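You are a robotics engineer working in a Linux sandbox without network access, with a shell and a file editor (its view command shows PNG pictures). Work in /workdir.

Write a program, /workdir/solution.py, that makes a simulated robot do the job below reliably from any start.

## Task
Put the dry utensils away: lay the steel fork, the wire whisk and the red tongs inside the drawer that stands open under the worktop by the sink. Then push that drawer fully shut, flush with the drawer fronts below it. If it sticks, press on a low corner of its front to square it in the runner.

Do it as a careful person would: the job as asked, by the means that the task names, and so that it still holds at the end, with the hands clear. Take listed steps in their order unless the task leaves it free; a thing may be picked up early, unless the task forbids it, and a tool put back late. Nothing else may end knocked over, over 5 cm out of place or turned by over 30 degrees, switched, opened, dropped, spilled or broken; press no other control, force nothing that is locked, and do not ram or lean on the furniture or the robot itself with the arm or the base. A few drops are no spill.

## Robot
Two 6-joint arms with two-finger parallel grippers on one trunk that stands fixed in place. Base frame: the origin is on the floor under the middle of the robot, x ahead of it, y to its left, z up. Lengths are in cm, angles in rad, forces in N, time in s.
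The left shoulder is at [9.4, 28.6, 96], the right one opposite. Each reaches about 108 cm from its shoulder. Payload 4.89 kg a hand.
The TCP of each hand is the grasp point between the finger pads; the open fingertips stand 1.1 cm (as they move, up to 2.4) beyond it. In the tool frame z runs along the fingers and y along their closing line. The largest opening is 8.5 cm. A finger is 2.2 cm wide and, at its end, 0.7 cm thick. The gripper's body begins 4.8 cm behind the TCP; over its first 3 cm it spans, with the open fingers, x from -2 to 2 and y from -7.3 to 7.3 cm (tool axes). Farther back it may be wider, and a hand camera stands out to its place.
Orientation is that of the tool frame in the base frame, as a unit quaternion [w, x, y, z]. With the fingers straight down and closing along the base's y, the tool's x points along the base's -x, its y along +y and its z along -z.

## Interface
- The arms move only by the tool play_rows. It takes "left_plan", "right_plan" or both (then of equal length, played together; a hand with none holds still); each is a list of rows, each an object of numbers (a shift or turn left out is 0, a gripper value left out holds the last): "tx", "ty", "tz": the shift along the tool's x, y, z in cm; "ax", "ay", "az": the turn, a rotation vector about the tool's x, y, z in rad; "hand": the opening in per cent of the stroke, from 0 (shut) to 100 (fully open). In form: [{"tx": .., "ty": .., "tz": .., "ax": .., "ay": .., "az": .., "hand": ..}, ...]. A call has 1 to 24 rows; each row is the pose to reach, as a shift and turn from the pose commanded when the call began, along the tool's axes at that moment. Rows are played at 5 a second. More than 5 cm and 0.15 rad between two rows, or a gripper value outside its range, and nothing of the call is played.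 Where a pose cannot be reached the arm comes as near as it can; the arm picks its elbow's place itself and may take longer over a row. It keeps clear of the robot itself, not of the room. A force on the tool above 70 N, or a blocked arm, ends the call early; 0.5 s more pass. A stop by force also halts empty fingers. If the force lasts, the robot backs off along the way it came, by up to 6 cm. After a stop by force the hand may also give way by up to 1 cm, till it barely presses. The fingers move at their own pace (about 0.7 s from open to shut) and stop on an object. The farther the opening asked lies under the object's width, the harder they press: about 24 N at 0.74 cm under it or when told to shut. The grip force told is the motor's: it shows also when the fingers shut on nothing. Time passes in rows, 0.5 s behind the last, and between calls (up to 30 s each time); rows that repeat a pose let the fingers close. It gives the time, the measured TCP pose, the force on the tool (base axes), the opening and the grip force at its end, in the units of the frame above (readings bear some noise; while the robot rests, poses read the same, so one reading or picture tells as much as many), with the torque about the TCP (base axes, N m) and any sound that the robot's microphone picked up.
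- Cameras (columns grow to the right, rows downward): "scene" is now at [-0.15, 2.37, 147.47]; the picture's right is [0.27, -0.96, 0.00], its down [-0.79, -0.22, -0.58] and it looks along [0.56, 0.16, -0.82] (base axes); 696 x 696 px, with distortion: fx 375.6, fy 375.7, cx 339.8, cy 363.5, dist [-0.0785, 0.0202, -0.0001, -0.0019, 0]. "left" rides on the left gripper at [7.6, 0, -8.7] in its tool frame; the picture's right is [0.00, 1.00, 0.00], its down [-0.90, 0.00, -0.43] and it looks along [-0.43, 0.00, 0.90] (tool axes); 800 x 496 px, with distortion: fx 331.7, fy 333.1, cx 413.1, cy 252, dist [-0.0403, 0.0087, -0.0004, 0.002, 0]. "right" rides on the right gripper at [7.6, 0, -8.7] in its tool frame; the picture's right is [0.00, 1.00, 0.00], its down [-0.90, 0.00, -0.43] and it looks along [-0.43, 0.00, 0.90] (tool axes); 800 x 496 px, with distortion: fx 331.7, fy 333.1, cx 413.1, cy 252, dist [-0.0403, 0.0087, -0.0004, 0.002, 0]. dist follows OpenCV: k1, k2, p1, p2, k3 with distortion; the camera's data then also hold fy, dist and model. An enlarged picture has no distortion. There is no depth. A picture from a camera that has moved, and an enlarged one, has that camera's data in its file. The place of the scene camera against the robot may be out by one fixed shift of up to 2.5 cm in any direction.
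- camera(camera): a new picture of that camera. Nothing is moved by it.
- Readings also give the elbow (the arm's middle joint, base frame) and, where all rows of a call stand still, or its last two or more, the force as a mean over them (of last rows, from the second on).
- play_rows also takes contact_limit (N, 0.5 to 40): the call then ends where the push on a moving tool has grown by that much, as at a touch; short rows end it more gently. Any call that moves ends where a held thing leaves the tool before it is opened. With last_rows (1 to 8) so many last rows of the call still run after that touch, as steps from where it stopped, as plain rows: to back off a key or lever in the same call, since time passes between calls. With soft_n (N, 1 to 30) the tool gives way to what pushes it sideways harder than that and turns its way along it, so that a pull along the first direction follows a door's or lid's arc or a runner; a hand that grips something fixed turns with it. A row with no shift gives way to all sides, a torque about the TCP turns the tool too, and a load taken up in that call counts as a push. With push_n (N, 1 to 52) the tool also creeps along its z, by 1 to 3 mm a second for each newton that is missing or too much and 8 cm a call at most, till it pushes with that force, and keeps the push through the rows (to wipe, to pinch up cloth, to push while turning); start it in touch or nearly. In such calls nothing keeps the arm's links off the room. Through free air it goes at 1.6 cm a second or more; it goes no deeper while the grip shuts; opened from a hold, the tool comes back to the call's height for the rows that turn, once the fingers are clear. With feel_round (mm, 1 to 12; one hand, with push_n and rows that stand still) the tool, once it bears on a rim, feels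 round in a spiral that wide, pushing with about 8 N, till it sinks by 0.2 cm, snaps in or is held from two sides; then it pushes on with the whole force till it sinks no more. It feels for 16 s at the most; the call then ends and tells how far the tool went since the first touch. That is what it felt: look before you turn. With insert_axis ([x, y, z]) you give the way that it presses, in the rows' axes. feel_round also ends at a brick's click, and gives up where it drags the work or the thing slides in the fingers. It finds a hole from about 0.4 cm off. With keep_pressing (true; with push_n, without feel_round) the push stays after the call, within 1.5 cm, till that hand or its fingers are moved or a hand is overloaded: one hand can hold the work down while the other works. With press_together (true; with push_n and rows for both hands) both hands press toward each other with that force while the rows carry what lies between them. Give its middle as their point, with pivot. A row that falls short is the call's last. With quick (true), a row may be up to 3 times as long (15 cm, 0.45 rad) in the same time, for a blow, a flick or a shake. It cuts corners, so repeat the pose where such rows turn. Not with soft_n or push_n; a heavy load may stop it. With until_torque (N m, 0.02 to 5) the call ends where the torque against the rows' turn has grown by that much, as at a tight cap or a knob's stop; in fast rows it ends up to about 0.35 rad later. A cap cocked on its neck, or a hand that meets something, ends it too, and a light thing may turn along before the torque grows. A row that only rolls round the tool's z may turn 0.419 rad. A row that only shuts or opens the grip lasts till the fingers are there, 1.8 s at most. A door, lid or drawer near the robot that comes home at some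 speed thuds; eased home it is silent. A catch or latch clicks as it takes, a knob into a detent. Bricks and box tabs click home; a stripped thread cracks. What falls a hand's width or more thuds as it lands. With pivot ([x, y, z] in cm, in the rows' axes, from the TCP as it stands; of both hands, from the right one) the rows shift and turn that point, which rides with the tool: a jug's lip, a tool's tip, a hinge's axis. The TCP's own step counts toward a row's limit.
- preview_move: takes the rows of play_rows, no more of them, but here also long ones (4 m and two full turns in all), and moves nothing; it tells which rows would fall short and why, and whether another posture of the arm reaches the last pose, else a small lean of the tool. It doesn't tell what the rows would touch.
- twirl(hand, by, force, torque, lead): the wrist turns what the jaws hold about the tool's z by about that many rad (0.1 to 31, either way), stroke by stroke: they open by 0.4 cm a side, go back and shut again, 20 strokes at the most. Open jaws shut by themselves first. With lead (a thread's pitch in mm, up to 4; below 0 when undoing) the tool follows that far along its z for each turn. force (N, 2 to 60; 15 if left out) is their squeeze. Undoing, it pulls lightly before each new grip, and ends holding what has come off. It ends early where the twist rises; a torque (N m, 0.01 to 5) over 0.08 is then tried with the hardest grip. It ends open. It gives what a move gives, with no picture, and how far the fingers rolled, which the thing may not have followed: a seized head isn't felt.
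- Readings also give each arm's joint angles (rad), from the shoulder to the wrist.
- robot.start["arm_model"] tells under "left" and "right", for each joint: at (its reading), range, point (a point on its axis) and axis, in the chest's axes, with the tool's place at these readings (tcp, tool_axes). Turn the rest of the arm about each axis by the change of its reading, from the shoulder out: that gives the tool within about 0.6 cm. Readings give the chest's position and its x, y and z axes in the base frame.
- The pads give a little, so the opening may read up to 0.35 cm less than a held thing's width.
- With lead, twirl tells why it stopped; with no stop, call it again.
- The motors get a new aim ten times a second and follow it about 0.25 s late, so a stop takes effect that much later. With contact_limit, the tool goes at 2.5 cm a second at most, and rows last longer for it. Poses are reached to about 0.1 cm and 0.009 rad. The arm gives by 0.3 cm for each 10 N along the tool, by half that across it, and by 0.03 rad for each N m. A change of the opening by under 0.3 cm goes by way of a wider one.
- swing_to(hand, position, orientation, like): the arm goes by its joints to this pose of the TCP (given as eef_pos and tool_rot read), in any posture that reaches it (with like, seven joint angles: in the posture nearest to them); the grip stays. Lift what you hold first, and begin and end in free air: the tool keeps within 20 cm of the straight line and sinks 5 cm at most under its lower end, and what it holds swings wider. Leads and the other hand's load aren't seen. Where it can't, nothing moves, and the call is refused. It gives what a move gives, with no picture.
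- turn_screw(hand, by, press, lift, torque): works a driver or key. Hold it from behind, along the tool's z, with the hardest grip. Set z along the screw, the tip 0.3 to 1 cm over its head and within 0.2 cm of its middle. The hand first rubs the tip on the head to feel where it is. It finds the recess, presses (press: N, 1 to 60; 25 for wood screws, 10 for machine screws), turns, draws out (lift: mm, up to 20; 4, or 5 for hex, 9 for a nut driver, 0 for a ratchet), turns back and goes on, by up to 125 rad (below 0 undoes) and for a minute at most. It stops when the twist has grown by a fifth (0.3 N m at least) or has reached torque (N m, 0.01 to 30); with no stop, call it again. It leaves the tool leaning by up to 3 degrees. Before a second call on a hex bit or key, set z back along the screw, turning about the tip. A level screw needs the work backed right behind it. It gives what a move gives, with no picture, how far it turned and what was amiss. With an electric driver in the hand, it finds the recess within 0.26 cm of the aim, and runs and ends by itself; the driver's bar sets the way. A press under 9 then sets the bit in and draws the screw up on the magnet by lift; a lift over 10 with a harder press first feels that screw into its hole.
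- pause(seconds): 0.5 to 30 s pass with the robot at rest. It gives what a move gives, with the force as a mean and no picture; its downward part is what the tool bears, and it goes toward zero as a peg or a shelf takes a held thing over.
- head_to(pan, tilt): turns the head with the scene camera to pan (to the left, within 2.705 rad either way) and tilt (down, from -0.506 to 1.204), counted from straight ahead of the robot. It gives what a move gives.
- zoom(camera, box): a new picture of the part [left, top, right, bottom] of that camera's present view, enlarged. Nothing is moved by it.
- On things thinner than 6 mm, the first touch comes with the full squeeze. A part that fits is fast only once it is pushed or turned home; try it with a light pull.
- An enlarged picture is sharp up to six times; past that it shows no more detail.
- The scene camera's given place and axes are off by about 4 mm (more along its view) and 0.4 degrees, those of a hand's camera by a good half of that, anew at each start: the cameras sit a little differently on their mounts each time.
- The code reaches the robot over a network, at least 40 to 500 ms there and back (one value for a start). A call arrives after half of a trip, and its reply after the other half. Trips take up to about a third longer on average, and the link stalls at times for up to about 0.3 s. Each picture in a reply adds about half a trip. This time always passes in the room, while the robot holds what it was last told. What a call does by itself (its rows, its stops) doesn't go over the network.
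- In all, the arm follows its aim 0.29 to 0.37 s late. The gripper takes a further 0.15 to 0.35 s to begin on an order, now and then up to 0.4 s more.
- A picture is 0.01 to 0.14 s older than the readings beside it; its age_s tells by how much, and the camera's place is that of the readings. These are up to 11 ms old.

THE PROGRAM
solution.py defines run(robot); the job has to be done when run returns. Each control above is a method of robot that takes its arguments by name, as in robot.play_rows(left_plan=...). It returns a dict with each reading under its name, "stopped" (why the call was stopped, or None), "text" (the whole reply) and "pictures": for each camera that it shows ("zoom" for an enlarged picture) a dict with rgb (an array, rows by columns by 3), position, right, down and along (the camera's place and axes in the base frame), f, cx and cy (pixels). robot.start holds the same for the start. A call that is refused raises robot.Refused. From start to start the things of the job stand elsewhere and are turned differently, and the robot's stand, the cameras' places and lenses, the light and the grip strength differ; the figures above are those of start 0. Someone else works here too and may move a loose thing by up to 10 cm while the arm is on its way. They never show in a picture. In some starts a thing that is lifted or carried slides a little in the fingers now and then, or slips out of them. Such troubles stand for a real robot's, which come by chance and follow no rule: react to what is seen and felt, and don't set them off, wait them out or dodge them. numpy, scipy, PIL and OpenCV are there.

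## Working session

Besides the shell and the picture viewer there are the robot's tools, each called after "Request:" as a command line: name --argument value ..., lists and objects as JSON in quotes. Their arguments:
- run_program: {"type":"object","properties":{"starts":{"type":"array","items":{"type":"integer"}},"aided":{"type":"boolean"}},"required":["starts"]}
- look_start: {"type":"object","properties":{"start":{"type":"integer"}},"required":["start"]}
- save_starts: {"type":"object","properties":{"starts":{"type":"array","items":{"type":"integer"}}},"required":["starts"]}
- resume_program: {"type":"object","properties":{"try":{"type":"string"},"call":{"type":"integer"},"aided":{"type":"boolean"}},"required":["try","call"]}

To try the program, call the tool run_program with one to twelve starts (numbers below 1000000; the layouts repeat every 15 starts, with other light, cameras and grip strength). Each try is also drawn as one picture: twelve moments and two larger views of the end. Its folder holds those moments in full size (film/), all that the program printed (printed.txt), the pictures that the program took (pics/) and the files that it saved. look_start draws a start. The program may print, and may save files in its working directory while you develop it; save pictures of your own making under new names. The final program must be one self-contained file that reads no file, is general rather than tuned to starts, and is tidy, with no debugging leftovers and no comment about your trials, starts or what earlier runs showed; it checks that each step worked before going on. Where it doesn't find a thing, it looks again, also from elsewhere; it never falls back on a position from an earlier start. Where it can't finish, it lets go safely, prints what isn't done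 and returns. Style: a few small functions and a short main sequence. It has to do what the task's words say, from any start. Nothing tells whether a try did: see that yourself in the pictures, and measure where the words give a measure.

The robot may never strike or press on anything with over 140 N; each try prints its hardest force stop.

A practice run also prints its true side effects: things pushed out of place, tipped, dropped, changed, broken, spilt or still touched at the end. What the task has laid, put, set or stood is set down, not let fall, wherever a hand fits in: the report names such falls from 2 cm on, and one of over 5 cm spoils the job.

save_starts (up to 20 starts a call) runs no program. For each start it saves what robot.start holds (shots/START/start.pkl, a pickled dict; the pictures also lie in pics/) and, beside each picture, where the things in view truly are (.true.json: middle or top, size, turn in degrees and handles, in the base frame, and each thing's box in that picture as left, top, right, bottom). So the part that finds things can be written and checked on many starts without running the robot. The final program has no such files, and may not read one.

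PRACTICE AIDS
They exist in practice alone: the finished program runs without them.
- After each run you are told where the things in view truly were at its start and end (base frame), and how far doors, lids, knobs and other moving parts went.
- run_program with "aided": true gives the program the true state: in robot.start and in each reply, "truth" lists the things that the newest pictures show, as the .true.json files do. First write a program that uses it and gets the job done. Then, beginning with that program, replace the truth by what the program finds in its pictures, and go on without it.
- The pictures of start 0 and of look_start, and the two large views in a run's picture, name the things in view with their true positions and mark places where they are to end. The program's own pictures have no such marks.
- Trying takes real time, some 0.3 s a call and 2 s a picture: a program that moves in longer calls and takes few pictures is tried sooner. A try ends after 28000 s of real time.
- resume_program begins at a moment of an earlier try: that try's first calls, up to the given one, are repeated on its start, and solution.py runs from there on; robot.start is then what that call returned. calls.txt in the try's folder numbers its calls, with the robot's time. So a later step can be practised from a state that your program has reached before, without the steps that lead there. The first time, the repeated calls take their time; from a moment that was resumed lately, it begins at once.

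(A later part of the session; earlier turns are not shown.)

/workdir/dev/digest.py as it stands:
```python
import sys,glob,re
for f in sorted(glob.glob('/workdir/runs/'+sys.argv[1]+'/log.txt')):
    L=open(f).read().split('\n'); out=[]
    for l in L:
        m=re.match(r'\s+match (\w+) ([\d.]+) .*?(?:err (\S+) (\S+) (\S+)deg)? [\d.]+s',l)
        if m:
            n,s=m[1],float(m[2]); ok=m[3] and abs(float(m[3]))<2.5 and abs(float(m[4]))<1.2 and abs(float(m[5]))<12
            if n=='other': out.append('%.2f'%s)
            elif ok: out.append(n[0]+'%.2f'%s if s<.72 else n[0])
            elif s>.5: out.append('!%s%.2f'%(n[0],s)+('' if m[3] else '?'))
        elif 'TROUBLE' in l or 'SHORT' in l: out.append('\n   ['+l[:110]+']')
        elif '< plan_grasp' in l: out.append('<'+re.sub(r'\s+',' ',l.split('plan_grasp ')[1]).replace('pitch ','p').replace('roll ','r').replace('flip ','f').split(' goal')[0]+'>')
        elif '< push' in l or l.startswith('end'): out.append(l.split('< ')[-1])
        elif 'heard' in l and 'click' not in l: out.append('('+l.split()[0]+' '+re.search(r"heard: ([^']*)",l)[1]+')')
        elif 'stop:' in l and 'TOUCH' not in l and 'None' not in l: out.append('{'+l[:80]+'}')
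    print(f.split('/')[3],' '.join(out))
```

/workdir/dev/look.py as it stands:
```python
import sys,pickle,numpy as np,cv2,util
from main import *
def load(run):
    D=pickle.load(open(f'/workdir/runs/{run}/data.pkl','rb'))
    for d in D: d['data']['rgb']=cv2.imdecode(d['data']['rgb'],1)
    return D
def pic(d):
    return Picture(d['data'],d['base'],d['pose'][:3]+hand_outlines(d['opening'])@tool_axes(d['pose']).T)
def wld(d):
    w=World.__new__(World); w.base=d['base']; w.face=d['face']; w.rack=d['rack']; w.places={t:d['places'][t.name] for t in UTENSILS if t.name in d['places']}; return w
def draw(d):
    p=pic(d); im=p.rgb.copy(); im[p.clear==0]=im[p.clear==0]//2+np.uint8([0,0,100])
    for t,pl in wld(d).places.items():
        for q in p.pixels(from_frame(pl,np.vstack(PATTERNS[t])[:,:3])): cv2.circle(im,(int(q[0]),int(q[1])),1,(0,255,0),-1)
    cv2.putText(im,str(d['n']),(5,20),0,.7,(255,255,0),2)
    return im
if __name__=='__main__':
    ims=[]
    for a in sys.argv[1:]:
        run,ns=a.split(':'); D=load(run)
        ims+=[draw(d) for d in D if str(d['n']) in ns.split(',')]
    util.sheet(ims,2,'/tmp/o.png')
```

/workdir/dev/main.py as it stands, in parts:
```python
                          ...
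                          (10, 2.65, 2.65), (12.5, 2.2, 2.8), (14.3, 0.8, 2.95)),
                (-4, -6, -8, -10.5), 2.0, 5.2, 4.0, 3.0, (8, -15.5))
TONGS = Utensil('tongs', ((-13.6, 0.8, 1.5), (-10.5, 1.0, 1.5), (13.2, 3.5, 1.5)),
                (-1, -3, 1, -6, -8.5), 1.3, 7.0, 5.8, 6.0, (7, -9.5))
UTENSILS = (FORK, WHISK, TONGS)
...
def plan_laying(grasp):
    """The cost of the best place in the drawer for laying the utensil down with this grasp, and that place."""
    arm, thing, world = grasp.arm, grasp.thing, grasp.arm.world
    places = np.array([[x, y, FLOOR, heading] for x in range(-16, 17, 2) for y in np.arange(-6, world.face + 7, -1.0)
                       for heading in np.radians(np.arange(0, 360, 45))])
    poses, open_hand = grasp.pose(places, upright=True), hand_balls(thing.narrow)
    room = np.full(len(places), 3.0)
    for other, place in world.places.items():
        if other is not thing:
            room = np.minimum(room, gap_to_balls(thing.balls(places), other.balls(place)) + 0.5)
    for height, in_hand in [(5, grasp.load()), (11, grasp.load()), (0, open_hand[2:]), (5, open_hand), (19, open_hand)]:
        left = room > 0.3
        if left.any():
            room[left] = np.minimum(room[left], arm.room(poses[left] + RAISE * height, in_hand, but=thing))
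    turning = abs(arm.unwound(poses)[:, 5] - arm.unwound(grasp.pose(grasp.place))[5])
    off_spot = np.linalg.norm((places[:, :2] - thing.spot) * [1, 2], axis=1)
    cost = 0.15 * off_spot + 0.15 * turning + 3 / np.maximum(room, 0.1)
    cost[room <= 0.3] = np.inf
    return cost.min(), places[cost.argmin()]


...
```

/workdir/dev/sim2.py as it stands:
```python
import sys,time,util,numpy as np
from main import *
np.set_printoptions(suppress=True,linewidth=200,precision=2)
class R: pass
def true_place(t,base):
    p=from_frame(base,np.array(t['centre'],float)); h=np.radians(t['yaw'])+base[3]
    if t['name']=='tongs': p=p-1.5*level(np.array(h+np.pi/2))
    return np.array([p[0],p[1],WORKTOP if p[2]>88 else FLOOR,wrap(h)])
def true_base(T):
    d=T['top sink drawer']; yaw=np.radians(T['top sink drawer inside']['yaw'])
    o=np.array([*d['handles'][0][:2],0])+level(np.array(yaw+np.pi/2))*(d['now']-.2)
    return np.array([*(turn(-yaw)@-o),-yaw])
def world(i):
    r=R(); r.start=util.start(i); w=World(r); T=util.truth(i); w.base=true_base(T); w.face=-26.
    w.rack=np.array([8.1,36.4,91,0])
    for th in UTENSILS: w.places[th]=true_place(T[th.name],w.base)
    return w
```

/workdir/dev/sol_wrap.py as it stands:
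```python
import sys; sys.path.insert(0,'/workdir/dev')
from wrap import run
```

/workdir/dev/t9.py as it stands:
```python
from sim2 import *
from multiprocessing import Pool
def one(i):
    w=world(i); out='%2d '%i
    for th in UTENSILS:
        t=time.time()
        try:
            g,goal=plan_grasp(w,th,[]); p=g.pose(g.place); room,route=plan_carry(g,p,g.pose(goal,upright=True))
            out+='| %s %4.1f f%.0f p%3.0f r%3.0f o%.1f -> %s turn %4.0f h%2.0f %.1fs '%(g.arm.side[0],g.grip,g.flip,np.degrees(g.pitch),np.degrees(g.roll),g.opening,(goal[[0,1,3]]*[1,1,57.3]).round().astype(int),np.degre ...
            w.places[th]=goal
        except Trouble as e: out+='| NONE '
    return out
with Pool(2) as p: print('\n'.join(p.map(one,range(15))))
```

```bash
cd /workdir/dev; export OMP_NUM_THREADS=1 OPENBLAS_NUM_THREADS=1; sed -i 's/(8, -15.5))/(8, -14))/; s/(7, -9.5))/(7, -9))/; s/thing.spot) \* \[1, 2\]/thing.spot) * [1, 5]/' main.py; python t9.py | cut -c1-230
```

```text
 0 | l -1.3 f3 p  0 r  0 o3.2 -> [-14 -12 135] turn  -36 h 8 1.5s | l -4.0 f3 p  0 r  0 o5.2 -> [  8 -14 180] turn  -38 h 5 1.7s | l -1.0 f0 p  0 r  0 o7.0 -> [ 8 -9  0] turn  -12 h 5 3.7s 
 1 | l -1.3 f3 p  0 r  0 o3.2 -> [-14 -12 135] turn  -40 h 5 0.7s | r -4.0 f3 p  0 r-25 o5.2 -> [  8 -14 180] turn   -3 h 5 2.7s | l -1.0 f3 p 12 r  0 o7.0 -> [  6  -8 180] turn   12 h 5 7.5s 
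 2 | l -1.3 f0 p  0 r  0 o3.2 -> [-14 -12  45] turn   42 h12 2.4s | r -4.0 f0 p  0 r 18 o5.2 -> [  8 -14   0] turn   22 h 5 3.4s | l  1.0 f3 p 25 r  0 o7.0 -> [ 10  -9 180] turn    6 h 5 7.0s 
 3 | r -1.3 f3 p-12 r  0 o3.2 -> [-14 -12 135] turn  -25 h 5 0.5s | r -4.0 f0 p  0 r  0 o5.2 -> [  8 -14   0] turn  -19 h 5 0.8s | r -1.0 f0 p  0 r  0 o7.0 -> [  6  -9 180] turn    0 h 5 2.5s 
 4 | l -1.3 f0 p  0 r  0 o3.2 -> [-14 -12 315] turn  -37 h12 2.9s | l -4.0 f3 p  0 r  0 o5.2 -> [  8 -14 180] turn   16 h 5 1.9s | l -1.0 f0 p  0 r  0 o7.0 -> [ 8 -9  0] turn -149 h 5 4.7s 
 5 | r -1.3 f3 p-12 r  0 o3.2 -> [-14 -12 135] turn  -40 h 5 3.6s | r -4.0 f3 p  0 r  0 o5.2 -> [  8 -14   0] turn   11 h 5 1.7s | l -1.0 f0 p  0 r  0 o7.0 -> [  6  -9 180] turn    8 h 5 2.3s 
 6 | l -1.3 f0 p 25 r  0 o3.2 -> [-14 -12  45] turn -143 h 5 3.1s | r -4.0 f0 p  0 r  0 o5.2 -> [  8 -14   0] turn  -15 h 5 1.1s | l -1.0 f3 p-12 r  0 o7.0 -> [ 8 -8  0] turn   24 h 5 6.5s 
 7 | l -1.3 f3 p-12 r  0 o3.2 -> [-14 -12 135] turn   37 h 5 3.9s | r -4.0 f3 p  0 r  0 o5.2 -> [  8 -14   0] turn   12 h 5 2.0s | l -1.0 f3 p  0 r  0 o7.0 -> [  6  -9 180] turn -177 h 5 3.6s 
 8 | l -1.3 f3 p-12 r  0 o3.2 -> [-14 -12 315] turn  -45 h 5 3.6s | r -4.0 f3 p  0 r 18 o5.2 -> [  8 -14   0] turn    4 h 5 0.9s | l -1.0 f3 p  0 r  0 o7.0 -> [  6  -9 180] turn   -4 h 5 3.0s 
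 9 | l -1.3 f3 p  0 r  0 o3.2 -> [-14 -12 135] turn  -38 h 5 2.3s | r -4.0 f0 p  0 r 12 o5.2 -> [  8 -14   0] turn   10 h 5 2.5s | l -1.0 f3 p 12 r  0 o7.0 -> [  6  -9 180] turn  -24 h 5 3.8s 
10 | l -1.3 f3 p  0 r  0 o3.2 -> [-14 -12 135] turn  -45 h 5 0.8s | r -4.0 f3 p  0 r-12 o5.2 -> [  8 -14 180] turn   -4 h 5 2.0s | l -1.0 f0 p-12 r  0 o7.0 -> [ 8 -9  0] turn   -1 h 5 7.0s 
11 | l -1.3 f0 p  0 r  0 o3.2 -> [-14 -12 315] turn  -34 h 5 1.4s | l -4.0 f0 p  0 r  0 o5.2 -> [  8 -14   0] turn   21 h 5 2.2s | l -1.0 f0 p  0 r  0 o7.0 -> [  6  -9 180] turn  148 h 5 3.0s 
12 | l -1.3 f0 p  0 r  0 o3.2 -> [-14 -12 135] turn  -11 h 8 2.1s | r -4.0 f0 p  0 r  0 o5.2 -> [  8 -14   0] turn  -18 h 5 1.6s | l -1.0 f3 p  0 r  0 o7.0 -> [  6  -9 180] turn -178 h 5 3.6s 
13 | l -1.3 f0 p 25 r  0 o3.2 -> [-14 -12 135] turn  -53 h 5 3.9s | r -4.0 f0 p  0 r-12 o5.2 -> [  8 -14 180] turn    2 h 5 1.0s | r -1.0 f3 p  0 r  0 o7.0 -> [ 8 -9  0] turn  169 h 5 7.7s 
14 | l -1.3 f0 p  0 r  0 o3.2 -> [-14 -12 315] turn  -38 h 8 1.0s | r -4.0 f0 p-12 r 25 o5.2 -> [  8 -14   0] turn    3 h 5 3.7s | r -1.0 f0 p  0 r  6 o7.0 -> [  6  -9 180] turn  184 h 5 4.5s 
```

```bash
cd /workdir/dev; cp sol_wrap.py ../solution.py
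```

```text
(no output)
```

Request:
run_program --starts '[75,76,77,78,79,80,81,82,83,84,88,89]' --aided true

```text
start 75: the program ran to its end; ended at 197 s after 90 calls; force stops 0; side effects: none; picture: runs/018_start75/film.png
truly, at the start (base frame, cm): fork middle [55.6, 54.2, 92.1], turned 126.0 degrees; top sink drawer inside top [59.2, 18.4, 76.8], turned -45.0 degrees; whisk middle [64.2, 22.6, 93.7], turned 173.0 degrees; tongs middle [41.7, 39.7, 92.5], turned -33.0 degrees; top sink drawer middle [54.5, 13.7, 78.7], slid to 30.0 (shut 0.0, open 47.5); sponge middle [58.0, 69.3, 92.6]; dish rack middle [89.8, 37.5, 97.3], turned -45.0 degrees; dish brush middle [74.2, 67.2, 93.0], turned 25.0 degrees
truly, at the end (base frame, cm): fork middle [61.3, 40.0, 77.8], turned 90.0 degrees; whisk middle [74.2, 21.5, 79.2], turned 136.0 degrees; tongs middle [80.2, 27.1, 78.2], turned -45.0 degrees; top sink drawer middle [75.7, 34.9, 78.7], slid to 0.0 (shut 0.0, open 47.5); second sink drawer middle [75.7, 34.9, 64.1], slid to -0.0 (shut 0.0, open 47.5)
truly, parts that move: top sink drawer slides from 0 (shut) to 475 (open) mm: 300 at the start, -0 to 300 on the way, 0 at the end; second sink drawer slides from 0 (shut) to 475 (open) mm: 0 at the start, 0 to 0 on the way, -0 at the end; third sink drawer slides from 0 (shut) to 475 (open) mm: 0 at the start, 0 to 0 on the way, 0 at the end
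The drawer is shut.

start 76: the program ran to its end; ended at 217 s after 99 calls; force stops 0; side effects: none; picture: runs/018_start76/film.png
truly, at the start (base frame, cm): fork middle [72.1, 32.1, 92.1], turned 130.0 degrees; top sink drawer inside top [80.4, -2.8, 76.8], turned -45.0 degrees; whisk middle [88.6, 0.8, 93.7], turned 138.0 degrees; tongs middle [59.0, 25.9, 92.5], turned 123.0 degrees; top sink drawer middle [75.7, -7.5, 78.7], slid to 30.0 (shut 0.0, open 47.5); sponge middle [79.2, 48.1, 92.6]
truly, at the end (base frame, cm): fork middle [82.9, 19.7, 77.8], turned 90.0 degrees; whisk middle [96.8, 3.9, 79.3], turned 136.0 degrees; tongs middle [102.6, 7.5, 78.2], turned -45.0 degrees; top sink drawer middle [97.0, 13.7, 78.7], slid to -0.0 (shut 0.0, open 47.5); second sink drawer middle [97.0, 13.7, 64.1], slid to -0.0 (shut 0.0, open 47.5)
truly, parts that move: top sink drawer slides from 0 (shut) to 475 (open) mm: 300 at the start, 0 to 300 on the way, -0 at the end; second sink drawer slides from 0 (shut) to 475 (open) mm: 0 at the start, 0 to 0 on the way, -0 at the end; third sink drawer slides from 0 (shut) to 475 (open) mm: 0 at the start, 0 to 0 on the way, 0 at the end
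The drawer is shut.

start 77: the program ran to its end; ended at 222 s after 99 calls; force stops 0; side effects: none; picture: runs/018_start77/film.png
truly, at the start (base frame, cm): fork middle [77.4, 28.1, 92.1], turned -42.0 degrees; top sink drawer inside top [80.4, -2.8, 76.8], turned -45.0 degrees; whisk middle [94.5, -8.9, 93.7], turned -67.0 degrees; tongs middle [67.0, 28.6, 92.5], turned 129.0 degrees; top sink drawer middle [75.7, -7.5, 78.7], slid to 30.0 (shut 0.0, open 47.5); tap lever middle [71.1, 82.5, 98.2], turned to 0.0 degrees (shut 0.0, open 40.0); sponge middle [79.2, 48.1, 92.6]
truly, at the end (base frame, cm): fork middle [82.0, 19.0, 77.8], turned 0.0 degrees; whisk middle [95.6, 1.5, 79.4], turned -48.0 degrees; tongs middle [99.5, 3.5, 78.2], turned 135.0 degrees; top sink drawer middle [96.9, 13.8, 78.7], slid to -0.0 (shut 0.0, open 47.5); second sink drawer middle [96.9, 13.8, 64.1], slid to -0.0 (shut 0.0, open 47.5)
truly, parts that move: top sink drawer slides from 0 (shut) to 475 (open) mm: 300 at the start, -0 to 300 on the way, -0 at the end; tap lever turns from 0 (shut) to 40 (open) degrees: 0 at the start, 0 to 0 on the way, 0 at the end; tap spout turns from 0 (shut) to 60 (open) degrees: 0 at the start, 0 to 0 on the way, 0 at the end; second sink drawer slides from 0 (shut) to 475 (open) mm: 0 at the start, 0 to 0 on the way, -0 at the end; third sink drawer slides from 0 (shut) to 475 (open) mm: 0 at the start, 0 to 0 on the way, 0 at the end
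The drawer is shut.

start 78: the program ran to its end; ended at 193 s after 96 calls; force stops 0; side effects: none; picture: runs/018_start78/film.png
truly, at the start (base frame, cm): fork middle [86.5, -4.9, 92.1], turned 70.0 degrees; top sink drawer inside top [64.9, -28.9, 76.8], turned -90.0 degrees; whisk middle [72.7, -41.7, 93.7], turned -71.0 degrees; tongs middle [76.2, -1.0, 92.5], turned 90.0 degrees; top sink drawer middle [58.3, -28.9, 78.7], slid to 30.0 (shut 0.0, open 47.5)
truly, at the end (base frame, cm): fork middle [82.4, -14.9, 77.8], turned 45.0 degrees; whisk middle [80.3, -37.0, 79.4], turned -91.0 degrees; tongs middle [83.7, -34.1, 78.2], turned 90.0 degrees; top sink drawer middle [88.3, -28.9, 78.7], slid to -0.0 (shut 0.0, open 47.5); second sink drawer middle [88.3, -28.9, 64.1], slid to -0.0 (shut 0.0, open 47.5)
truly, parts that move: top sink drawer slides from 0 (shut) to 475 (open) mm: 300 at the start, 0 to 300 on the way, -0 at the end; second sink drawer slides from 0 (shut) to 475 (open) mm: 0 at the start, 0 to 0 on the way, -0 at the end; third sink drawer slides from 0 (shut) to 475 (open) mm: 0 at the start, 0 to 0 on the way, 0 at the end
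The drawer is shut.

start 79: the program ran to its end; ended at 249 s after 100 calls; force stops 0; side effects: none; picture: runs/018_start79/film.png
truly, at the start (base frame, cm): fork middle [60.2, 53.7, 92.1], turned -53.0 degrees; top sink drawer inside top [59.2, 18.4, 76.8], turned -45.0 degrees; whisk middle [69.2, 17.3, 93.7], turned 119.0 degrees; tongs middle [47.6, 37.8, 92.5], turned 104.0 degrees; top sink drawer middle [54.5, 13.7, 78.7], slid to 30.0 (shut 0.0, open 47.5); sponge middle [58.0, 69.3, 92.6]; dish brush middle [74.2, 67.2, 93.0], turned 25.0 degrees; washing-up liquid middle [69.3, 83.4, 102.2], turned -45.0 degrees; dish rack middle [89.8, 37.5, 97.3], turned -45.0 degrees
truly, at the end (base frame, cm): fork middle [61.4, 40.6, 77.8], turned -89.0 degrees; whisk middle [74.2, 22.1, 79.2], turned 136.0 degrees; tongs middle [79.9, 28.0, 78.2], turned -45.0 degrees; top sink drawer middle [75.7, 34.9, 78.7], slid to -0.0 (shut 0.0, open 47.5); second sink drawer middle [75.7, 34.9, 64.1], slid to -0.0 (shut 0.0, open 47.5)
truly, parts that move: top sink drawer slides from 0 (shut) to 475 (open) mm: 300 at the start, 0 to 300 on the way, -0 at the end; second sink drawer slides from 0 (shut) to 475 (open) mm: 0 at the start, 0 to 0 on the way, -0 at the end; third sink drawer slides from 0 (shut) to 475 (open) mm: 0 at the start, 0 to 0 on the way, 0 at the end
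Looking again, because the fork is not seen where it lay.
The drawer is shut.

start 80: the program ran to its end; ended at 208 s after 99 calls; force stops 0; side effects: none; picture: runs/018_start80/film.png
truly, at the start (base frame, cm): fork middle [81.9, 1.3, 92.1], turned 85.0 degrees; top sink drawer inside top [59.9, -23.9, 76.8], turned -90.0 degrees; whisk middle [63.6, -30.4, 93.7], turned -101.0 degrees; tongs middle [69.0, 10.9, 92.7], turned 82.0 degrees; top sink drawer middle [53.2, -23.9, 78.7], slid to 30.0 (shut 0.0, open 47.5)
truly, at the end (base frame, cm): fork middle [77.2, -10.0, 77.8], turned 45.0 degrees; whisk middle [75.3, -31.9, 79.4], turned -91.0 degrees; tongs middle [78.7, -29.7, 78.2], turned 90.0 degrees; top sink drawer middle [83.2, -23.9, 78.7], slid to -0.0 (shut 0.0, open 47.5); second sink drawer middle [83.2, -23.9, 64.1], slid to -0.0 (shut 0.0, open 47.5)
truly, parts that move: top sink drawer slides from 0 (shut) to 475 (open) mm: 300 at the start, 0 to 300 on the way, -0 at the end; second sink drawer slides from 0 (shut) to 475 (open) mm: 0 at the start, 0 to 0 on the way, -0 at the end
The drawer is shut.

start 81: the program ran to its end; ended at 197 s after 90 calls; force stops 0; side effects: none; picture: runs/018_start81/film.png
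truly, at the start (base frame, cm): fork middle [88.8, 2.2, 92.1], turned 98.0 degrees; top sink drawer inside top [69.9, -23.9, 76.8], turned -90.0 degrees; whisk middle [73.5, -31.6, 93.7], turned -75.0 degrees; tongs middle [74.8, 11.7, 92.7], turned -114.0 degrees; top sink drawer middle [63.3, -23.9, 78.7], slid to 30.0 (shut 0.0, open 47.5)
truly, at the end (base frame, cm): fork middle [87.0, -9.5, 77.8], turned -45.0 degrees; whisk middle [84.7, -31.5, 79.4], turned -91.0 degrees; tongs middle [92.3, -32.0, 78.2], turned -90.0 degrees; top sink drawer middle [93.3, -23.9, 78.7], slid to -0.0 (shut 0.0, open 47.5); second sink drawer middle [93.3, -23.9, 64.1], slid to -0.0 (shut 0.0, open 47.5)
truly, parts that move: top sink drawer slides from 0 (shut) to 475 (open) mm: 300 at the start, 0 to 300 on the way, -0 at the end; second sink drawer slides from 0 (shut) to 475 (open) mm: 0 at the start, 0 to 0 on the way, -0 at the end; third sink drawer slides from 0 (shut) to 475 (open) mm: 0 at the start, 0 to 0 on the way, 0 at the end
The drawer is shut.

start 82: the program ran to its end; ended at 192 s after 89 calls; force stops 0; side effects: none; picture: runs/018_start82/film.png
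truly, at the start (base frame, cm): fork middle [67.2, -6.4, 92.1], turned 8.0 degrees; top sink drawer inside top [49.9, -23.9, 76.8], turned -90.0 degrees; whisk middle [55.5, -32.1, 93.7], turned -102.0 degrees; tongs middle [58.5, 12.2, 92.7], turned -93.0 degrees; top sink drawer middle [43.3, -23.9, 78.7], slid to 30.0 (shut 0.0, open 47.5)
truly, at the end (base frame, cm): fork middle [67.0, -10.0, 77.8], turned 45.0 degrees; whisk middle [64.9, -31.9, 79.4], turned -91.0 degrees; tongs middle [68.5, -29.7, 78.2], turned 89.0 degrees; top sink drawer middle [73.3, -23.9, 78.7], slid to -0.0 (shut 0.0, open 47.5); second sink drawer middle [73.3, -23.9, 64.1], slid to -0.0 (shut 0.0, open 47.5)
truly, parts that move: top sink drawer slides from 0 (shut) to 475 (open) mm: 300 at the start, 0 to 300 on the way, -0 at the end; second sink drawer slides from 0 (shut) to 475 (open) mm: 0 at the start, 0 to 0 on the way, -0 at the end; third sink drawer slides from 0 (shut) to 475 (open) mm: 0 at the start, 0 to 0 on the way, 0 at the end
The drawer is shut.

start 83: the program ran to its end; ended at 198 s after 97 calls; force stops 0; side effects: none; picture: runs/018_start83/film.png
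truly, at the start (base frame, cm): fork middle [82.0, 3.0, 92.1], turned -90.0 degrees; top sink drawer inside top [59.9, -23.9, 76.8], turned -90.0 degrees; whisk middle [73.1, -35.4, 93.7], turned -94.0 degrees; tongs middle [73.7, 4.4, 92.5], turned 94.0 degrees; top sink drawer middle [53.3, -23.9, 78.7], slid to 30.0 (shut 0.0, open 47.5)
truly, at the end (base frame, cm): fork middle [76.5, -9.9, 77.8], turned -135.0 degrees; whisk middle [73.8, -31.7, 79.4], turned -93.0 degrees; tongs middle [78.1, -28.7, 78.2], turned 89.0 degrees; top sink drawer middle [83.3, -23.9, 78.7], slid to -0.0 (shut 0.0, open 47.5); second sink drawer middle [83.3, -23.9, 64.1], slid to -0.0 (shut 0.0, open 47.5)
truly, parts that move: top sink drawer slides from 0 (shut) to 475 (open) mm: 300 at the start, -0 to 300 on the way, -0 at the end; second sink drawer slides from 0 (shut) to 475 (open) mm: 0 at the start, 0 to 0 on the way, -0 at the end
The drawer is shut.

start 84: the program ran to its end; ended at 205 s after 100 calls; force stops 0; side effects: none; picture: runs/018_start84/film.png
truly, at the start (base frame, cm): fork middle [71.1, 35.1, 92.1], turned 128.0 degrees; top sink drawer inside top [80.4, -2.8, 76.8], turned -45.0 degrees; whisk middle [87.1, -5.8, 93.7], turned -55.0 degrees; tongs middle [65.8, 23.9, 92.5], turned 159.0 degrees; top sink drawer middle [75.7, -7.5, 78.7], slid to 30.0 (shut 0.0, open 47.5); sponge middle [79.2, 48.1, 92.6]
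truly, at the end (base frame, cm): fork middle [82.5, 19.0, 77.8], turned 90.0 degrees; whisk middle [97.3, 1.8, 79.2], turned -49.0 degrees; tongs middle [97.1, 6.4, 78.2], turned 135.0 degrees; top sink drawer middle [96.9, 13.8, 78.7], slid to -0.0 (shut 0.0, open 47.5); second sink drawer middle [96.9, 13.8, 64.1], slid to -0.0 (shut 0.0, open 47.5)
truly, parts that move: top sink drawer slides from 0 (shut) to 475 (open) mm: 300 at the start, -0 to 300 on the way, -0 at the end; second sink drawer slides from 0 (shut) to 475 (open) mm: 0 at the start, 0 to 0 on the way, -0 at the end; third sink drawer slides from 0 (shut) to 475 (open) mm: 0 at the start, 0 to 0 on the way, 0 at the end
Looking again, because there is no clear way for the left hand.
The drawer is shut.

start 88: the program ran to its end; ended at 202 s after 90 calls; force stops 0; side effects: none; picture: runs/018_start88/film.png
truly, at the start (base frame, cm): fork middle [85.0, 3.1, 92.1], turned 98.0 degrees; top sink drawer inside top [59.9, -23.9, 76.8], turned -90.0 degrees; whisk middle [72.2, -33.1, 93.7], turned 88.0 degrees; tongs middle [71.4, -0.5, 92.5], turned 101.0 degrees; top sink drawer middle [53.3, -23.9, 78.7], slid to 30.0 (shut 0.0, open 47.5)
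truly, at the end (base frame, cm): fork middle [76.2, -10.1, 77.8], turned 44.0 degrees; whisk middle [74.4, -31.1, 79.4], turned 91.0 degrees; tongs middle [81.4, -31.9, 78.2], turned -90.0 degrees; top sink drawer middle [83.3, -23.9, 78.7], slid to -0.0 (shut 0.0, open 47.5); second sink drawer middle [83.3, -23.9, 64.1], slid to -0.0 (shut 0.0, open 47.5)
truly, parts that move: top sink drawer slides from 0 (shut) to 475 (open) mm: 300 at the start, -0 to 300 on the way, -0 at the end; second sink drawer slides from 0 (shut) to 475 (open) mm: 0 at the start, 0 to 0 on the way, -0 at the end; third sink drawer slides from 0 (shut) to 475 (open) mm: 0 at the start, 0 to 0 on the way, 0 at the end
The drawer is shut.

start 89: the program ran to its end; ended at 255 s after 109 calls; force stops 0; side effects: none; picture: runs/018_start89/film.png
truly, at the start (base frame, cm): fork middle [82.8, 22.1, 92.1], turned -52.0 degrees; top sink drawer inside top [87.5, -9.9, 76.8], turned -45.0 degrees; whisk middle [100.5, -10.7, 93.7], turned -48.0 degrees; tongs middle [73.8, 10.5, 92.5], turned -49.0 degrees; top sink drawer middle [82.8, -14.6, 78.7], slid to 30.0 (shut 0.0, open 47.5)
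truly, at the end (base frame, cm): fork middle [89.3, 11.8, 77.8], turned -90.0 degrees; whisk middle [103.0, -6.3, 79.4], turned -48.0 degrees; tongs middle [104.2, -1.3, 78.2], turned 135.0 degrees; top sink drawer middle [104.0, 6.6, 78.7], slid to -0.0 (shut 0.0, open 47.5); second sink drawer middle [104.0, 6.6, 64.1], slid to -0.0 (shut 0.0, open 47.5)
truly, parts that move: top sink drawer slides from 0 (shut) to 475 (open) mm: 300 at the start, -0 to 300 on the way, -0 at the end; second sink drawer slides from 0 (shut) to 475 (open) mm: 0 at the start, 0 to 0 on the way, -0 at the end; third sink drawer slides from 0 (shut) to 475 (open) mm: 0 at the start, 0 to 0 on the way, 0 at the end
Looking again, because the whisk has moved between the fingers.
The drawer is shut.
```

```bash
cd /workdir/dev; cp main.py ../solution.py; python digest.py '018*'
```

```text
018_start75 0.92 0.94 0.99 w t f <left at -1.3 f0 p0 r0 o3.2> f f f f <left at -4.0 f3 p0 r0 o5.2> w w w w <left at -1.0 f0 p12 r0 o7.0> t t t t push -0.01 end 90 197.2
018_start76 0.87 0.90 0.93 w t0.62 f t0.43 <left at -1.3 f0 p0 r0 o3.2> f f f f <right at -4.0 f3 p0 r-25 o5.2> w w w w <left at -1.0 f3 p-12 r0 o7.0> t t t t {91 t=204   stop:  ['heard: click'] [array([-12.9,   0. ,  81.2,   1.1,  -0. ,   } push 0.01 end 99 217.4
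018_start77 0.70 0.91 0.97 w t f <left at -1.3 f0 p0 r0 o3.2> f f f f <right at -4.0 f3 p0 r18 o5.2> w w <right at -4.0 f3 p0 r18 o5.2> w w w w <left at 1.0 f3 p25 r0 o7.0> t t t t push 0.02 end 99 221.7
018_start78 0.70 0.97 1.00 w t f <right at -1.3 f3 p-12 r0 o3.2> f !f0.97 <right at -1.3 f3 p-12 r0 o3.2> f <right at -1.3 f3 p-12 r0 o3.2> f f f f <right at -4.0 f0 p0 r0 o5.2> w w w w <right at -1.0 f3 p0 r0 o7.0> t t t t {88 t=179   stop:  ['heard: click'] [array([-13. ,   0.2,  81.2,   1. ,  -0. ,   } push -0.00 end 96 192.9
018_start79 0.85 0.99 0.98 w t f <left at -1.3 f3 p0 r0 o3.2> f f0.52 f <left at -1.3 f3 p0 r0 o3.2> f f f f <left at -4.0 f0 p0 r0 o5.2> w w w w <left at -1.0 f0 p0 r0 o7.0> t t t t {92 t=231   stop:  ['heard: click'] [array([-13. ,   0.1,  81.2,   1.1,   0. ,   } push 0.01 end 100 248.5
018_start80 0.76 0.97 0.95 w t f0.71 f <right at -1.3 f3 p-12 r0 o3.2> f f f f <right at -4.0 f0 p0 r0 o5.2> w w w w <left at -1.0 f0 p0 r0 o7.0> t t <left at -1.0 f0 p0 r0 o7.0> t <left at -1.0 f0 p0 r0 o7.0> t t t t {91 t=193   stop:  ['heard: click'] [array([-14. ,   0. ,  81.2,   0.9,  -0.5,   } push 0.02 end 99 208.4
018_start81 0.76 0.99 0.97 w t f <left at -1.3 f0 p25 r0 o3.2> f f f f <right at -4.0 f0 p0 r0 o5.2> w0.71 w w w <right at -1.0 f0 p12 r0 o7.0> t0.68 t t t {82 t=182   stop:  ['heard: click'] [array([-12.9,   0.1,  81.2,   1.1,   0. ,   } push 0.01 end 90 196.5
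018_start82 0.90 0.87 0.98 w f0.53 t f <right at -1.3 f0 p0 r0 o3.2> f f f f <right at -4.0 f3 p0 r0 o5.2> w w w w <right at -1.0 f3 p0 r0 o7.0> t t t t {81 t=177   stop:  ['heard: click'] [array([-13. ,   0.4,  81.8,   0.8,   0. ,   } push -0.01 end 89 192.2
018_start83 0.91 0.99 0.99 w t f0.67 f <left at -1.3 f3 p-12 r0 o3.2> f f f f <right at -4.0 f3 p0 r18 o5.2> w w w w <left at -1.0 f3 p0 r0 o7.0> t t t t push 0.02 end 97 197.7
018_start84 0.78 0.88 1.00 w t f <left at -1.3 f0 p0 r0 o3.2> f f f f <left at -4.0 f3 p-12 r0 o5.2> w w <left at -4.0 f3 p-25 r0 o5.2> w w w w <left at -1.0 f0 p12 r0 o7.0> t <left at -1.0 f3 p12 r0 o5.8> t t t t push -0.02 end 100 205.4
018_start88 0.78 0.98 0.97 w t f <left at -1.3 f0 p25 r0 o3.2> f f f f <right at -4.0 f0 p0 r-12 o5.2> w w w w <right at -1.0 f0 p0 r0 o7.0> t t t t {82 t=186   stop:  ['heard: click'] [array([-14. ,  -0. ,  81.2,   0.9,  -0.5,   } push 0.00 end 90 201.6
018_start89 0.76 0.74 0.93 w t !f0.51 f <left at -1.3 f3 p0 r0 o3.2> f f f f <right at -4.0 f0 p-12 r25 o5.2> w0.66 w0.61 !w0.59 
   [47 < take TROUBLE the whisk has moved between the fingers] w <right at -4.0 f3 p-12 r25 o4.0> w w w w <right at -1.0 f3 p0 r6 o7.0> t t t t push 0.01 end 109 254.8
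```

```bash
cd /workdir; cmp solution.py dev/main.py && echo same; grep -n -B8 -A6 "push\b\|plan_grasp tongs" runs/018_start84/log.txt | sed -n 1,45p | cut -c1-170; echo; grep -n -A22 "> plan_grasp whisk" runs/018_start89/log.txt | head -40 | cut -c1-170; echo; sed -n 18,40p runs/018_start79/log.txt | cut -c1-170
```

```text
same
52-49 t=87 camera left eye [  7.6  11.3 104.9]
53-    match whisk 0.95 [ 9.7 11.6 91. ] 3 true [ 9.6 11.7 93.5] err 0.1 -0.1 0deg 0.2s
54-50 < take [1.91, 8.52]
55-50 > lay
56-55 t=104   stop: row 11 (left hand): TOUCH [] [array([  3.5, -14. ,  79.6,   0. ,  -0.4,   3.1])]
57-59 < lay 
58-60 t=109 camera left eye [  6.5 -14.2 109.8]
59-    match whisk 0.86 [  8.3 -13.9  76.8] 0 true [  8.7 -13.7  79.2] err -0.4 -0.2 3deg 0.3s
60:60 > plan_grasp tongs
61-60 < plan_grasp left at -1.0 flip 0 pitch 12 roll 0 o7.0 goal [  6.   -9.   76.8 180. ]
62-60 > clear_hands
63-61 < clear_hands 
64-61 > survey
65-63 t=120 zoom left eye [ -3.3 -11.  121.2]
66-    match tongs 0.30 [-18.3  16.2  91. ] 23 true [-29.9  11.3  92.5] err -12.6 0.2 179deg 0.3s
67-65 t=124 zoom left eye [-39.3   8.  148.1]
68-    match tongs 0.91 [-29.2  11.4  91. ] -156 true [-29.9  11.3  92.5] err -0.7 0.2 -0deg 0.5s
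69-65 < survey 
70:65 > plan_grasp tongs
71-65 < plan_grasp left at -1.0 flip 3 pitch 12 roll 0 o5.8 goal [  6.   -9.   76.8 180. ]
72-67 t=131 camera left eye [-39.5   7.2 113.5]
73-    match tongs 0.98 [-29.4  11.2  91. ] -156 true [-29.9  11.3  92.5] err -0.4 0.3 0deg 0.1s
74-70 t=134 camera left eye [-38.    7.4 105.5]
75-    match tongs 1.02 [-29.2  11.2  91. ] -157 true [-29.9  11.3  92.5] err -0.6 0.3 -1deg 0.1s
76-70 > take
--
78-74 t=139 camera left eye [-37.    7.8 100.6]
79-    match tongs 1.04 [-29.3  11.2  91. ] -156 true [-29.9  11.3  92.5] err -0.5 0.3 -0deg 0.1s
80-75 < take [1.22, 8.52]
81-75 > lay
82-80 t=158   stop: row 11 (left hand): TOUCH [] [array([ 6.7, -9. , 79.6,  0. , -0.2, -0. ])]
83-84 < lay 
84-85 t=163 camera left eye [ -2.4  -8.9 105.3]
85-    match tongs 0.94 [ 6.1 -9.3 76.8] -180 true [ 5.2 -9.  78.2] err -0.8 0.4 0deg 0.1s
86:85 > push
87:85 > get_ready_to_push
88:88 < get_ready_to_push right [-13.  -29.4  82.3   0.1   0.    1.6]
89-93 t=194   stop: row 12 (right hand): TOUCH ['heard: click'] [array([-12.9,   1.5,  81.2,   1. ,  -0. ,   1.6])]
90-93 > touch
91-95 t=198   stop: row 13 (right hand): TOUCH [] [array([-13.1,   1.5,  81.1,   1.1,  -0. ,   1.6])]
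92-96 < touch 4.05
93-96 > touch
94-98 t=203   stop: row 13 (right hand): TOUCH [] [array([-13. ,   1.4,  72.2,   1.1,  -0. ,   1.6])]
95-99 < touch 4.03
96:100 < push -0.02

40:35 > plan_grasp whisk
41-35 < plan_grasp right at -4.0 flip 0 pitch -12 roll 25 o5.2 goal [  8.  -14.   76.8   0. ]
42-38 t=85 camera right eye [ -6.3  -0.9 111.9]
43-    match whisk 0.66 [ 9.1 10.1 91. ] 1 true [ 9.8 10.4 93.7] err -0.7 -0.3 4deg 0.6s
44-41 t=90 camera right eye [ -5.5   3.7 104.6]
45-    match whisk 0.61 [ 8.9  9.7 91. ] 0 true [ 9.8 10.4 93.7] err -0.9 -0.7 3deg 0.4s
46-41 > take
47-43 t=95   stop: row 10 (right hand): TOUCH [] [array([ 4.5,  9. , 94.3,  0.4, -0.2,  0. ])]
48-47 t=98 camera right eye [ -4.7   5.6 100.2]
49-    match whisk 0.59 [ 6.5  9.5 91. ] -4 true [ 9.8 10.4 93.7] err -3.2 -1.0 -2deg 0.3s
50-47 < take TROUBLE the whisk has moved between the fingers
51-47 > clear_hands
52-48 < clear_hands 
53-48 > survey
54-51 t=107 zoom right eye [ -1.5 -11.7 121. ]
55-    match whisk 0.77 [ 9.4  9.6 91. ] 2 true [ 9.8 10.4 93.7] err -0.3 -0.8 5deg 1.0s
56-51 < survey 
57:51 > plan_grasp whisk
58-51 < plan_grasp right at -4.0 flip 3 pitch -12 roll 25 o4.0 goal [  8.  -14.   76.8   0. ]
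59-53 t=116 camera right eye [  8.4  -0.5 114.9]
60-    match whisk 0.92 [ 9.7 10.3 91. ] 0 true [ 9.8 10.4 93.7] err -0.1 -0.1 3deg 0.5s
61-56 t=121 camera right eye [  9.9   3.4 107.7]
62-    match whisk 0.94 [ 9.4 10.4 91. ] -3 true [ 9.8 10.4 93.7] err -0.4 -0.1 0deg 0.3s
63-56 > take
64-58 t=126   stop: row 10 (right hand): TOUCH [] [array([ 5. ,  9.9, 94.2,  0.4, -0.2,  3.1])]
65-62 t=130 camera right eye [ 10.3   5.5 103.3]
66-    match whisk 0.95 [10.1 10.5 91. ] -1 true [ 9.8 10.4 93.7] err 0.3 0.1 2deg 0.2s
67-63 < take [8.5, 2.08]
68-63 > lay
69-68 t=148   stop: row 9 (right hand): TOUCH [] [array([  3.8, -14. ,  80.2,   0. ,  -0.2,   3.1])]
70-69 t=149   stop: row 3 (right hand): TOUCH [] [array([  3.8, -14. ,  80.2,   0. ,  -0.2,   3.1])]
71-73 < lay 
72-74 t=156 camera right eye [  9.1 -13.8 108.6]
73-    match whisk 0.88 [  8.7 -13.6  76.8] 1 true [  8.6 -13.2  79.2] err 0.2 -0.4 3deg 0.4s
74-74 > plan_grasp tongs
75-74 < plan_grasp right at -1.0 flip 3 pitch 0 roll 6 o7.0 goal [  6.   -9.   76.8 180. ]
76-76 t=165 camera right eye [-18.1   1.7 115.2]
77-    match tongs 0.90 [-24.4   5.1  91. ] -5 true [-24.2   4.9  92.5] err -0.3 0.2 -1deg 0.1s
78-79 t=170 camera right eye [-18.2   3.1 107.3]
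79-    match tongs 1.04 [-24.3   5.1  91. ] -5 true [-24.2   4.9  92.5] err -0.1 0.2 -1deg 0.1s

13 t=24 zoom left eye [-28.9   7.3 148.9]
    match tongs 1.00 [-20.6   7.9  91. ] 148 true [-21.1   8.   92.5] err -0.4 -0.1 -1deg 0.4s
    match fork 0.95 [-24.3  27.2  91. ] -9 true [-24.   26.9  92.1] err -0.3 0.2 -1deg 0.5s
13 < survey 
13 > plan_grasp fork
13 < plan_grasp left at -1.3 flip 3 pitch 0 roll 0 o3.2 goal [-14.  -12.   76.8 315. ]
15 t=34 camera left eye [-18.   26.  115.2]
    match fork 0.96 [-24.2  27.   91. ] -8 true [-24.   26.9  92.1] err -0.2 0.1 0deg 0.3s
18 t=38 camera left eye [-18.   26.3 107.2]
    match fork 0.52 [-32.   26.5  91. ] -9 true [-32.   26.6  92.1] err 0.0 -0.1 0deg 0.3s
18 > clear_hands
19 < clear_hands 
19 > survey
22 t=46 zoom left eye [  5.7   4.1 134.4]
    match fork 0.33 [-15.8   8.2  91. ] -31 true [-32.   26.6  92.1] err 19.0 -15.5 -22deg 0.4s
24 t=51 zoom left eye [-29.1   7.  148.9]
    match fork 0.88 [-32.1  26.8  91. ] -9 true [-32.   26.6  92.1] err -0.1 0.2 0deg 0.5s
24 < survey 
24 > plan_grasp fork
24 < plan_grasp left at -1.3 flip 3 pitch 0 roll 0 o3.2 goal [-14.  -12.   76.8 315. ]
26 t=59 camera left eye [-25.4  25.6 115.3]
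    match fork 0.97 [-31.9  26.6  91. ] -9 true [-32.   26.6  92.1] err 0.1 0.0 0deg 0.3s
29 t=64 camera left eye [-26.   25.8 107.2]
```

```bash
cd /workdir/dev; export OMP_NUM_THREADS=1 OPENBLAS_NUM_THREADS=1; python look.py 018_start89:38,41,47,56; cat ev2.py
```

```text
import sys,pickle,glob,collections,os; import main; from main import *; import data,look,sim2
from multiprocessing import Pool
cv2.setNumThreads(1)
np.set_printoptions(suppress=True,linewidth=200,precision=2)
CAM=np.array([[0,1,0],[-.903,0,-.43],[-.43,0,.903]]).T
def old_items():
    for f,tag in pickle.load(open('idx.pkl','rb')):
        if tag.split()[0] in ('hover13','hover5','laid'): yield f,tag
def old(f):
    p=data.load(f); base=np.array(p['base']); P=Picture(p,base); A=P.axes@CAM.T; tcp=P.eye-A@[7.6,0,-8.7]
    return dict(data=p,base=base,face=-26.,rack=np.array([8.1,36.4,91,0]),truth=p['all'],pose=pose_from(tcp,A),opening=p['width'],places={})
def score(d,th,tag,key):
    w=look.wld(d); P=look.pic(d)
    w.places={t:sim2.true_place(d['truth'][t.name],w.base) for t in UTENSILS if t.name in d['truth']}
    if th not in w.places: return None
    pl=w.places[th]; x,y,z,h=pl
    L=Layer(P,z,th is not TONGS,lambda p:w.in_sight(p,P.eye,th)); pat=L.shown(PATTERNS[th],pl)
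    s,q=L.match(pat,(x-12,x+12,y-12,y+12),(h-.8,h+.8))
    xs,ys,hs=np.arange(x-12,x+12,.4),np.arange(y-12,y+12,.4),np.arange(h-.8,h+.8,.06)
    S=L.scores(pat,xs,ys,hs); H,Y,X=np.meshgrid(hs,ys,xs,indexing='ij'); loc=into_frame(pl,np.stack([X,Y,X*0+z],-1))
    far=(abs(loc[...,0])>3)|(abs(loc[...,1])>1.5)|(abs(H-h)>.25)
    return dict(tag=tag,th=th.name,key=key,s=s,bad=S[far].max(),n=len(pat),err=np.array([*into_frame(pl,q[:3])[:2],np.degrees(wrap(q[3]-h))]))
def one(a):
    f,tag=a; th={t.name:t for t in UTENSILS}[tag.split()[1]]
    return [score(old(f),th,tag.split()[0],f)]
def new(run):
    out=[]
    for d in look.load(run):
        if 'dist' not in d['data'] or not d['truth']: continue
        for th in UTENSILS:
            if th.name not in d['truth']: continue
            pl=sim2.true_place(d['truth'][th.name],d['base']); v=pl[:3]+th.grips[0]*level(pl[3])-d['pose'][:3]
            A=tool_axes(d['pose']); t=v@A
            if np.hypot(*t[:2])<3.5: out.append(score(d,th,'laid' if pl[2]<80 else 'hover13' if t[2]>12 else 'hover5' if t[2]>5 else 'grasp',(run,d['n'])))
    return out
def report(R):
    for th in ('fork','whisk','tongs'):
        for tag in ('hover13','hover5','grasp','laid'):
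            q=[x for x in R if x and x['th']==th and x['tag']==tag]
            if not q: continue
            e=np.array([x['err'] for x in q])
            print(th,tag,len(q),'s',np.percentile([x['s'] for x in q],[0,10,50]),'bad',np.percentile([x['bad'] for x in q],[50,90,100]),'parts',sorted({x['n'] for x in q}),'errmax',abs(e).max(0),'mean',e.mean(0))
if __name__=='__main__':
    runs=[os.path.basename(os.path.dirname(f)) for f in sorted(glob.glob('/workdir/runs/'+sys.argv[1]+'/data.pkl'))]
    with Pool(2) as pool: R=sum((pool.map(one,list(old_items())) if len(sys.argv)>2 else [])+pool.map(new,runs),[])
    pickle.dump(R,open('R2.pkl','wb')); report(R)
```

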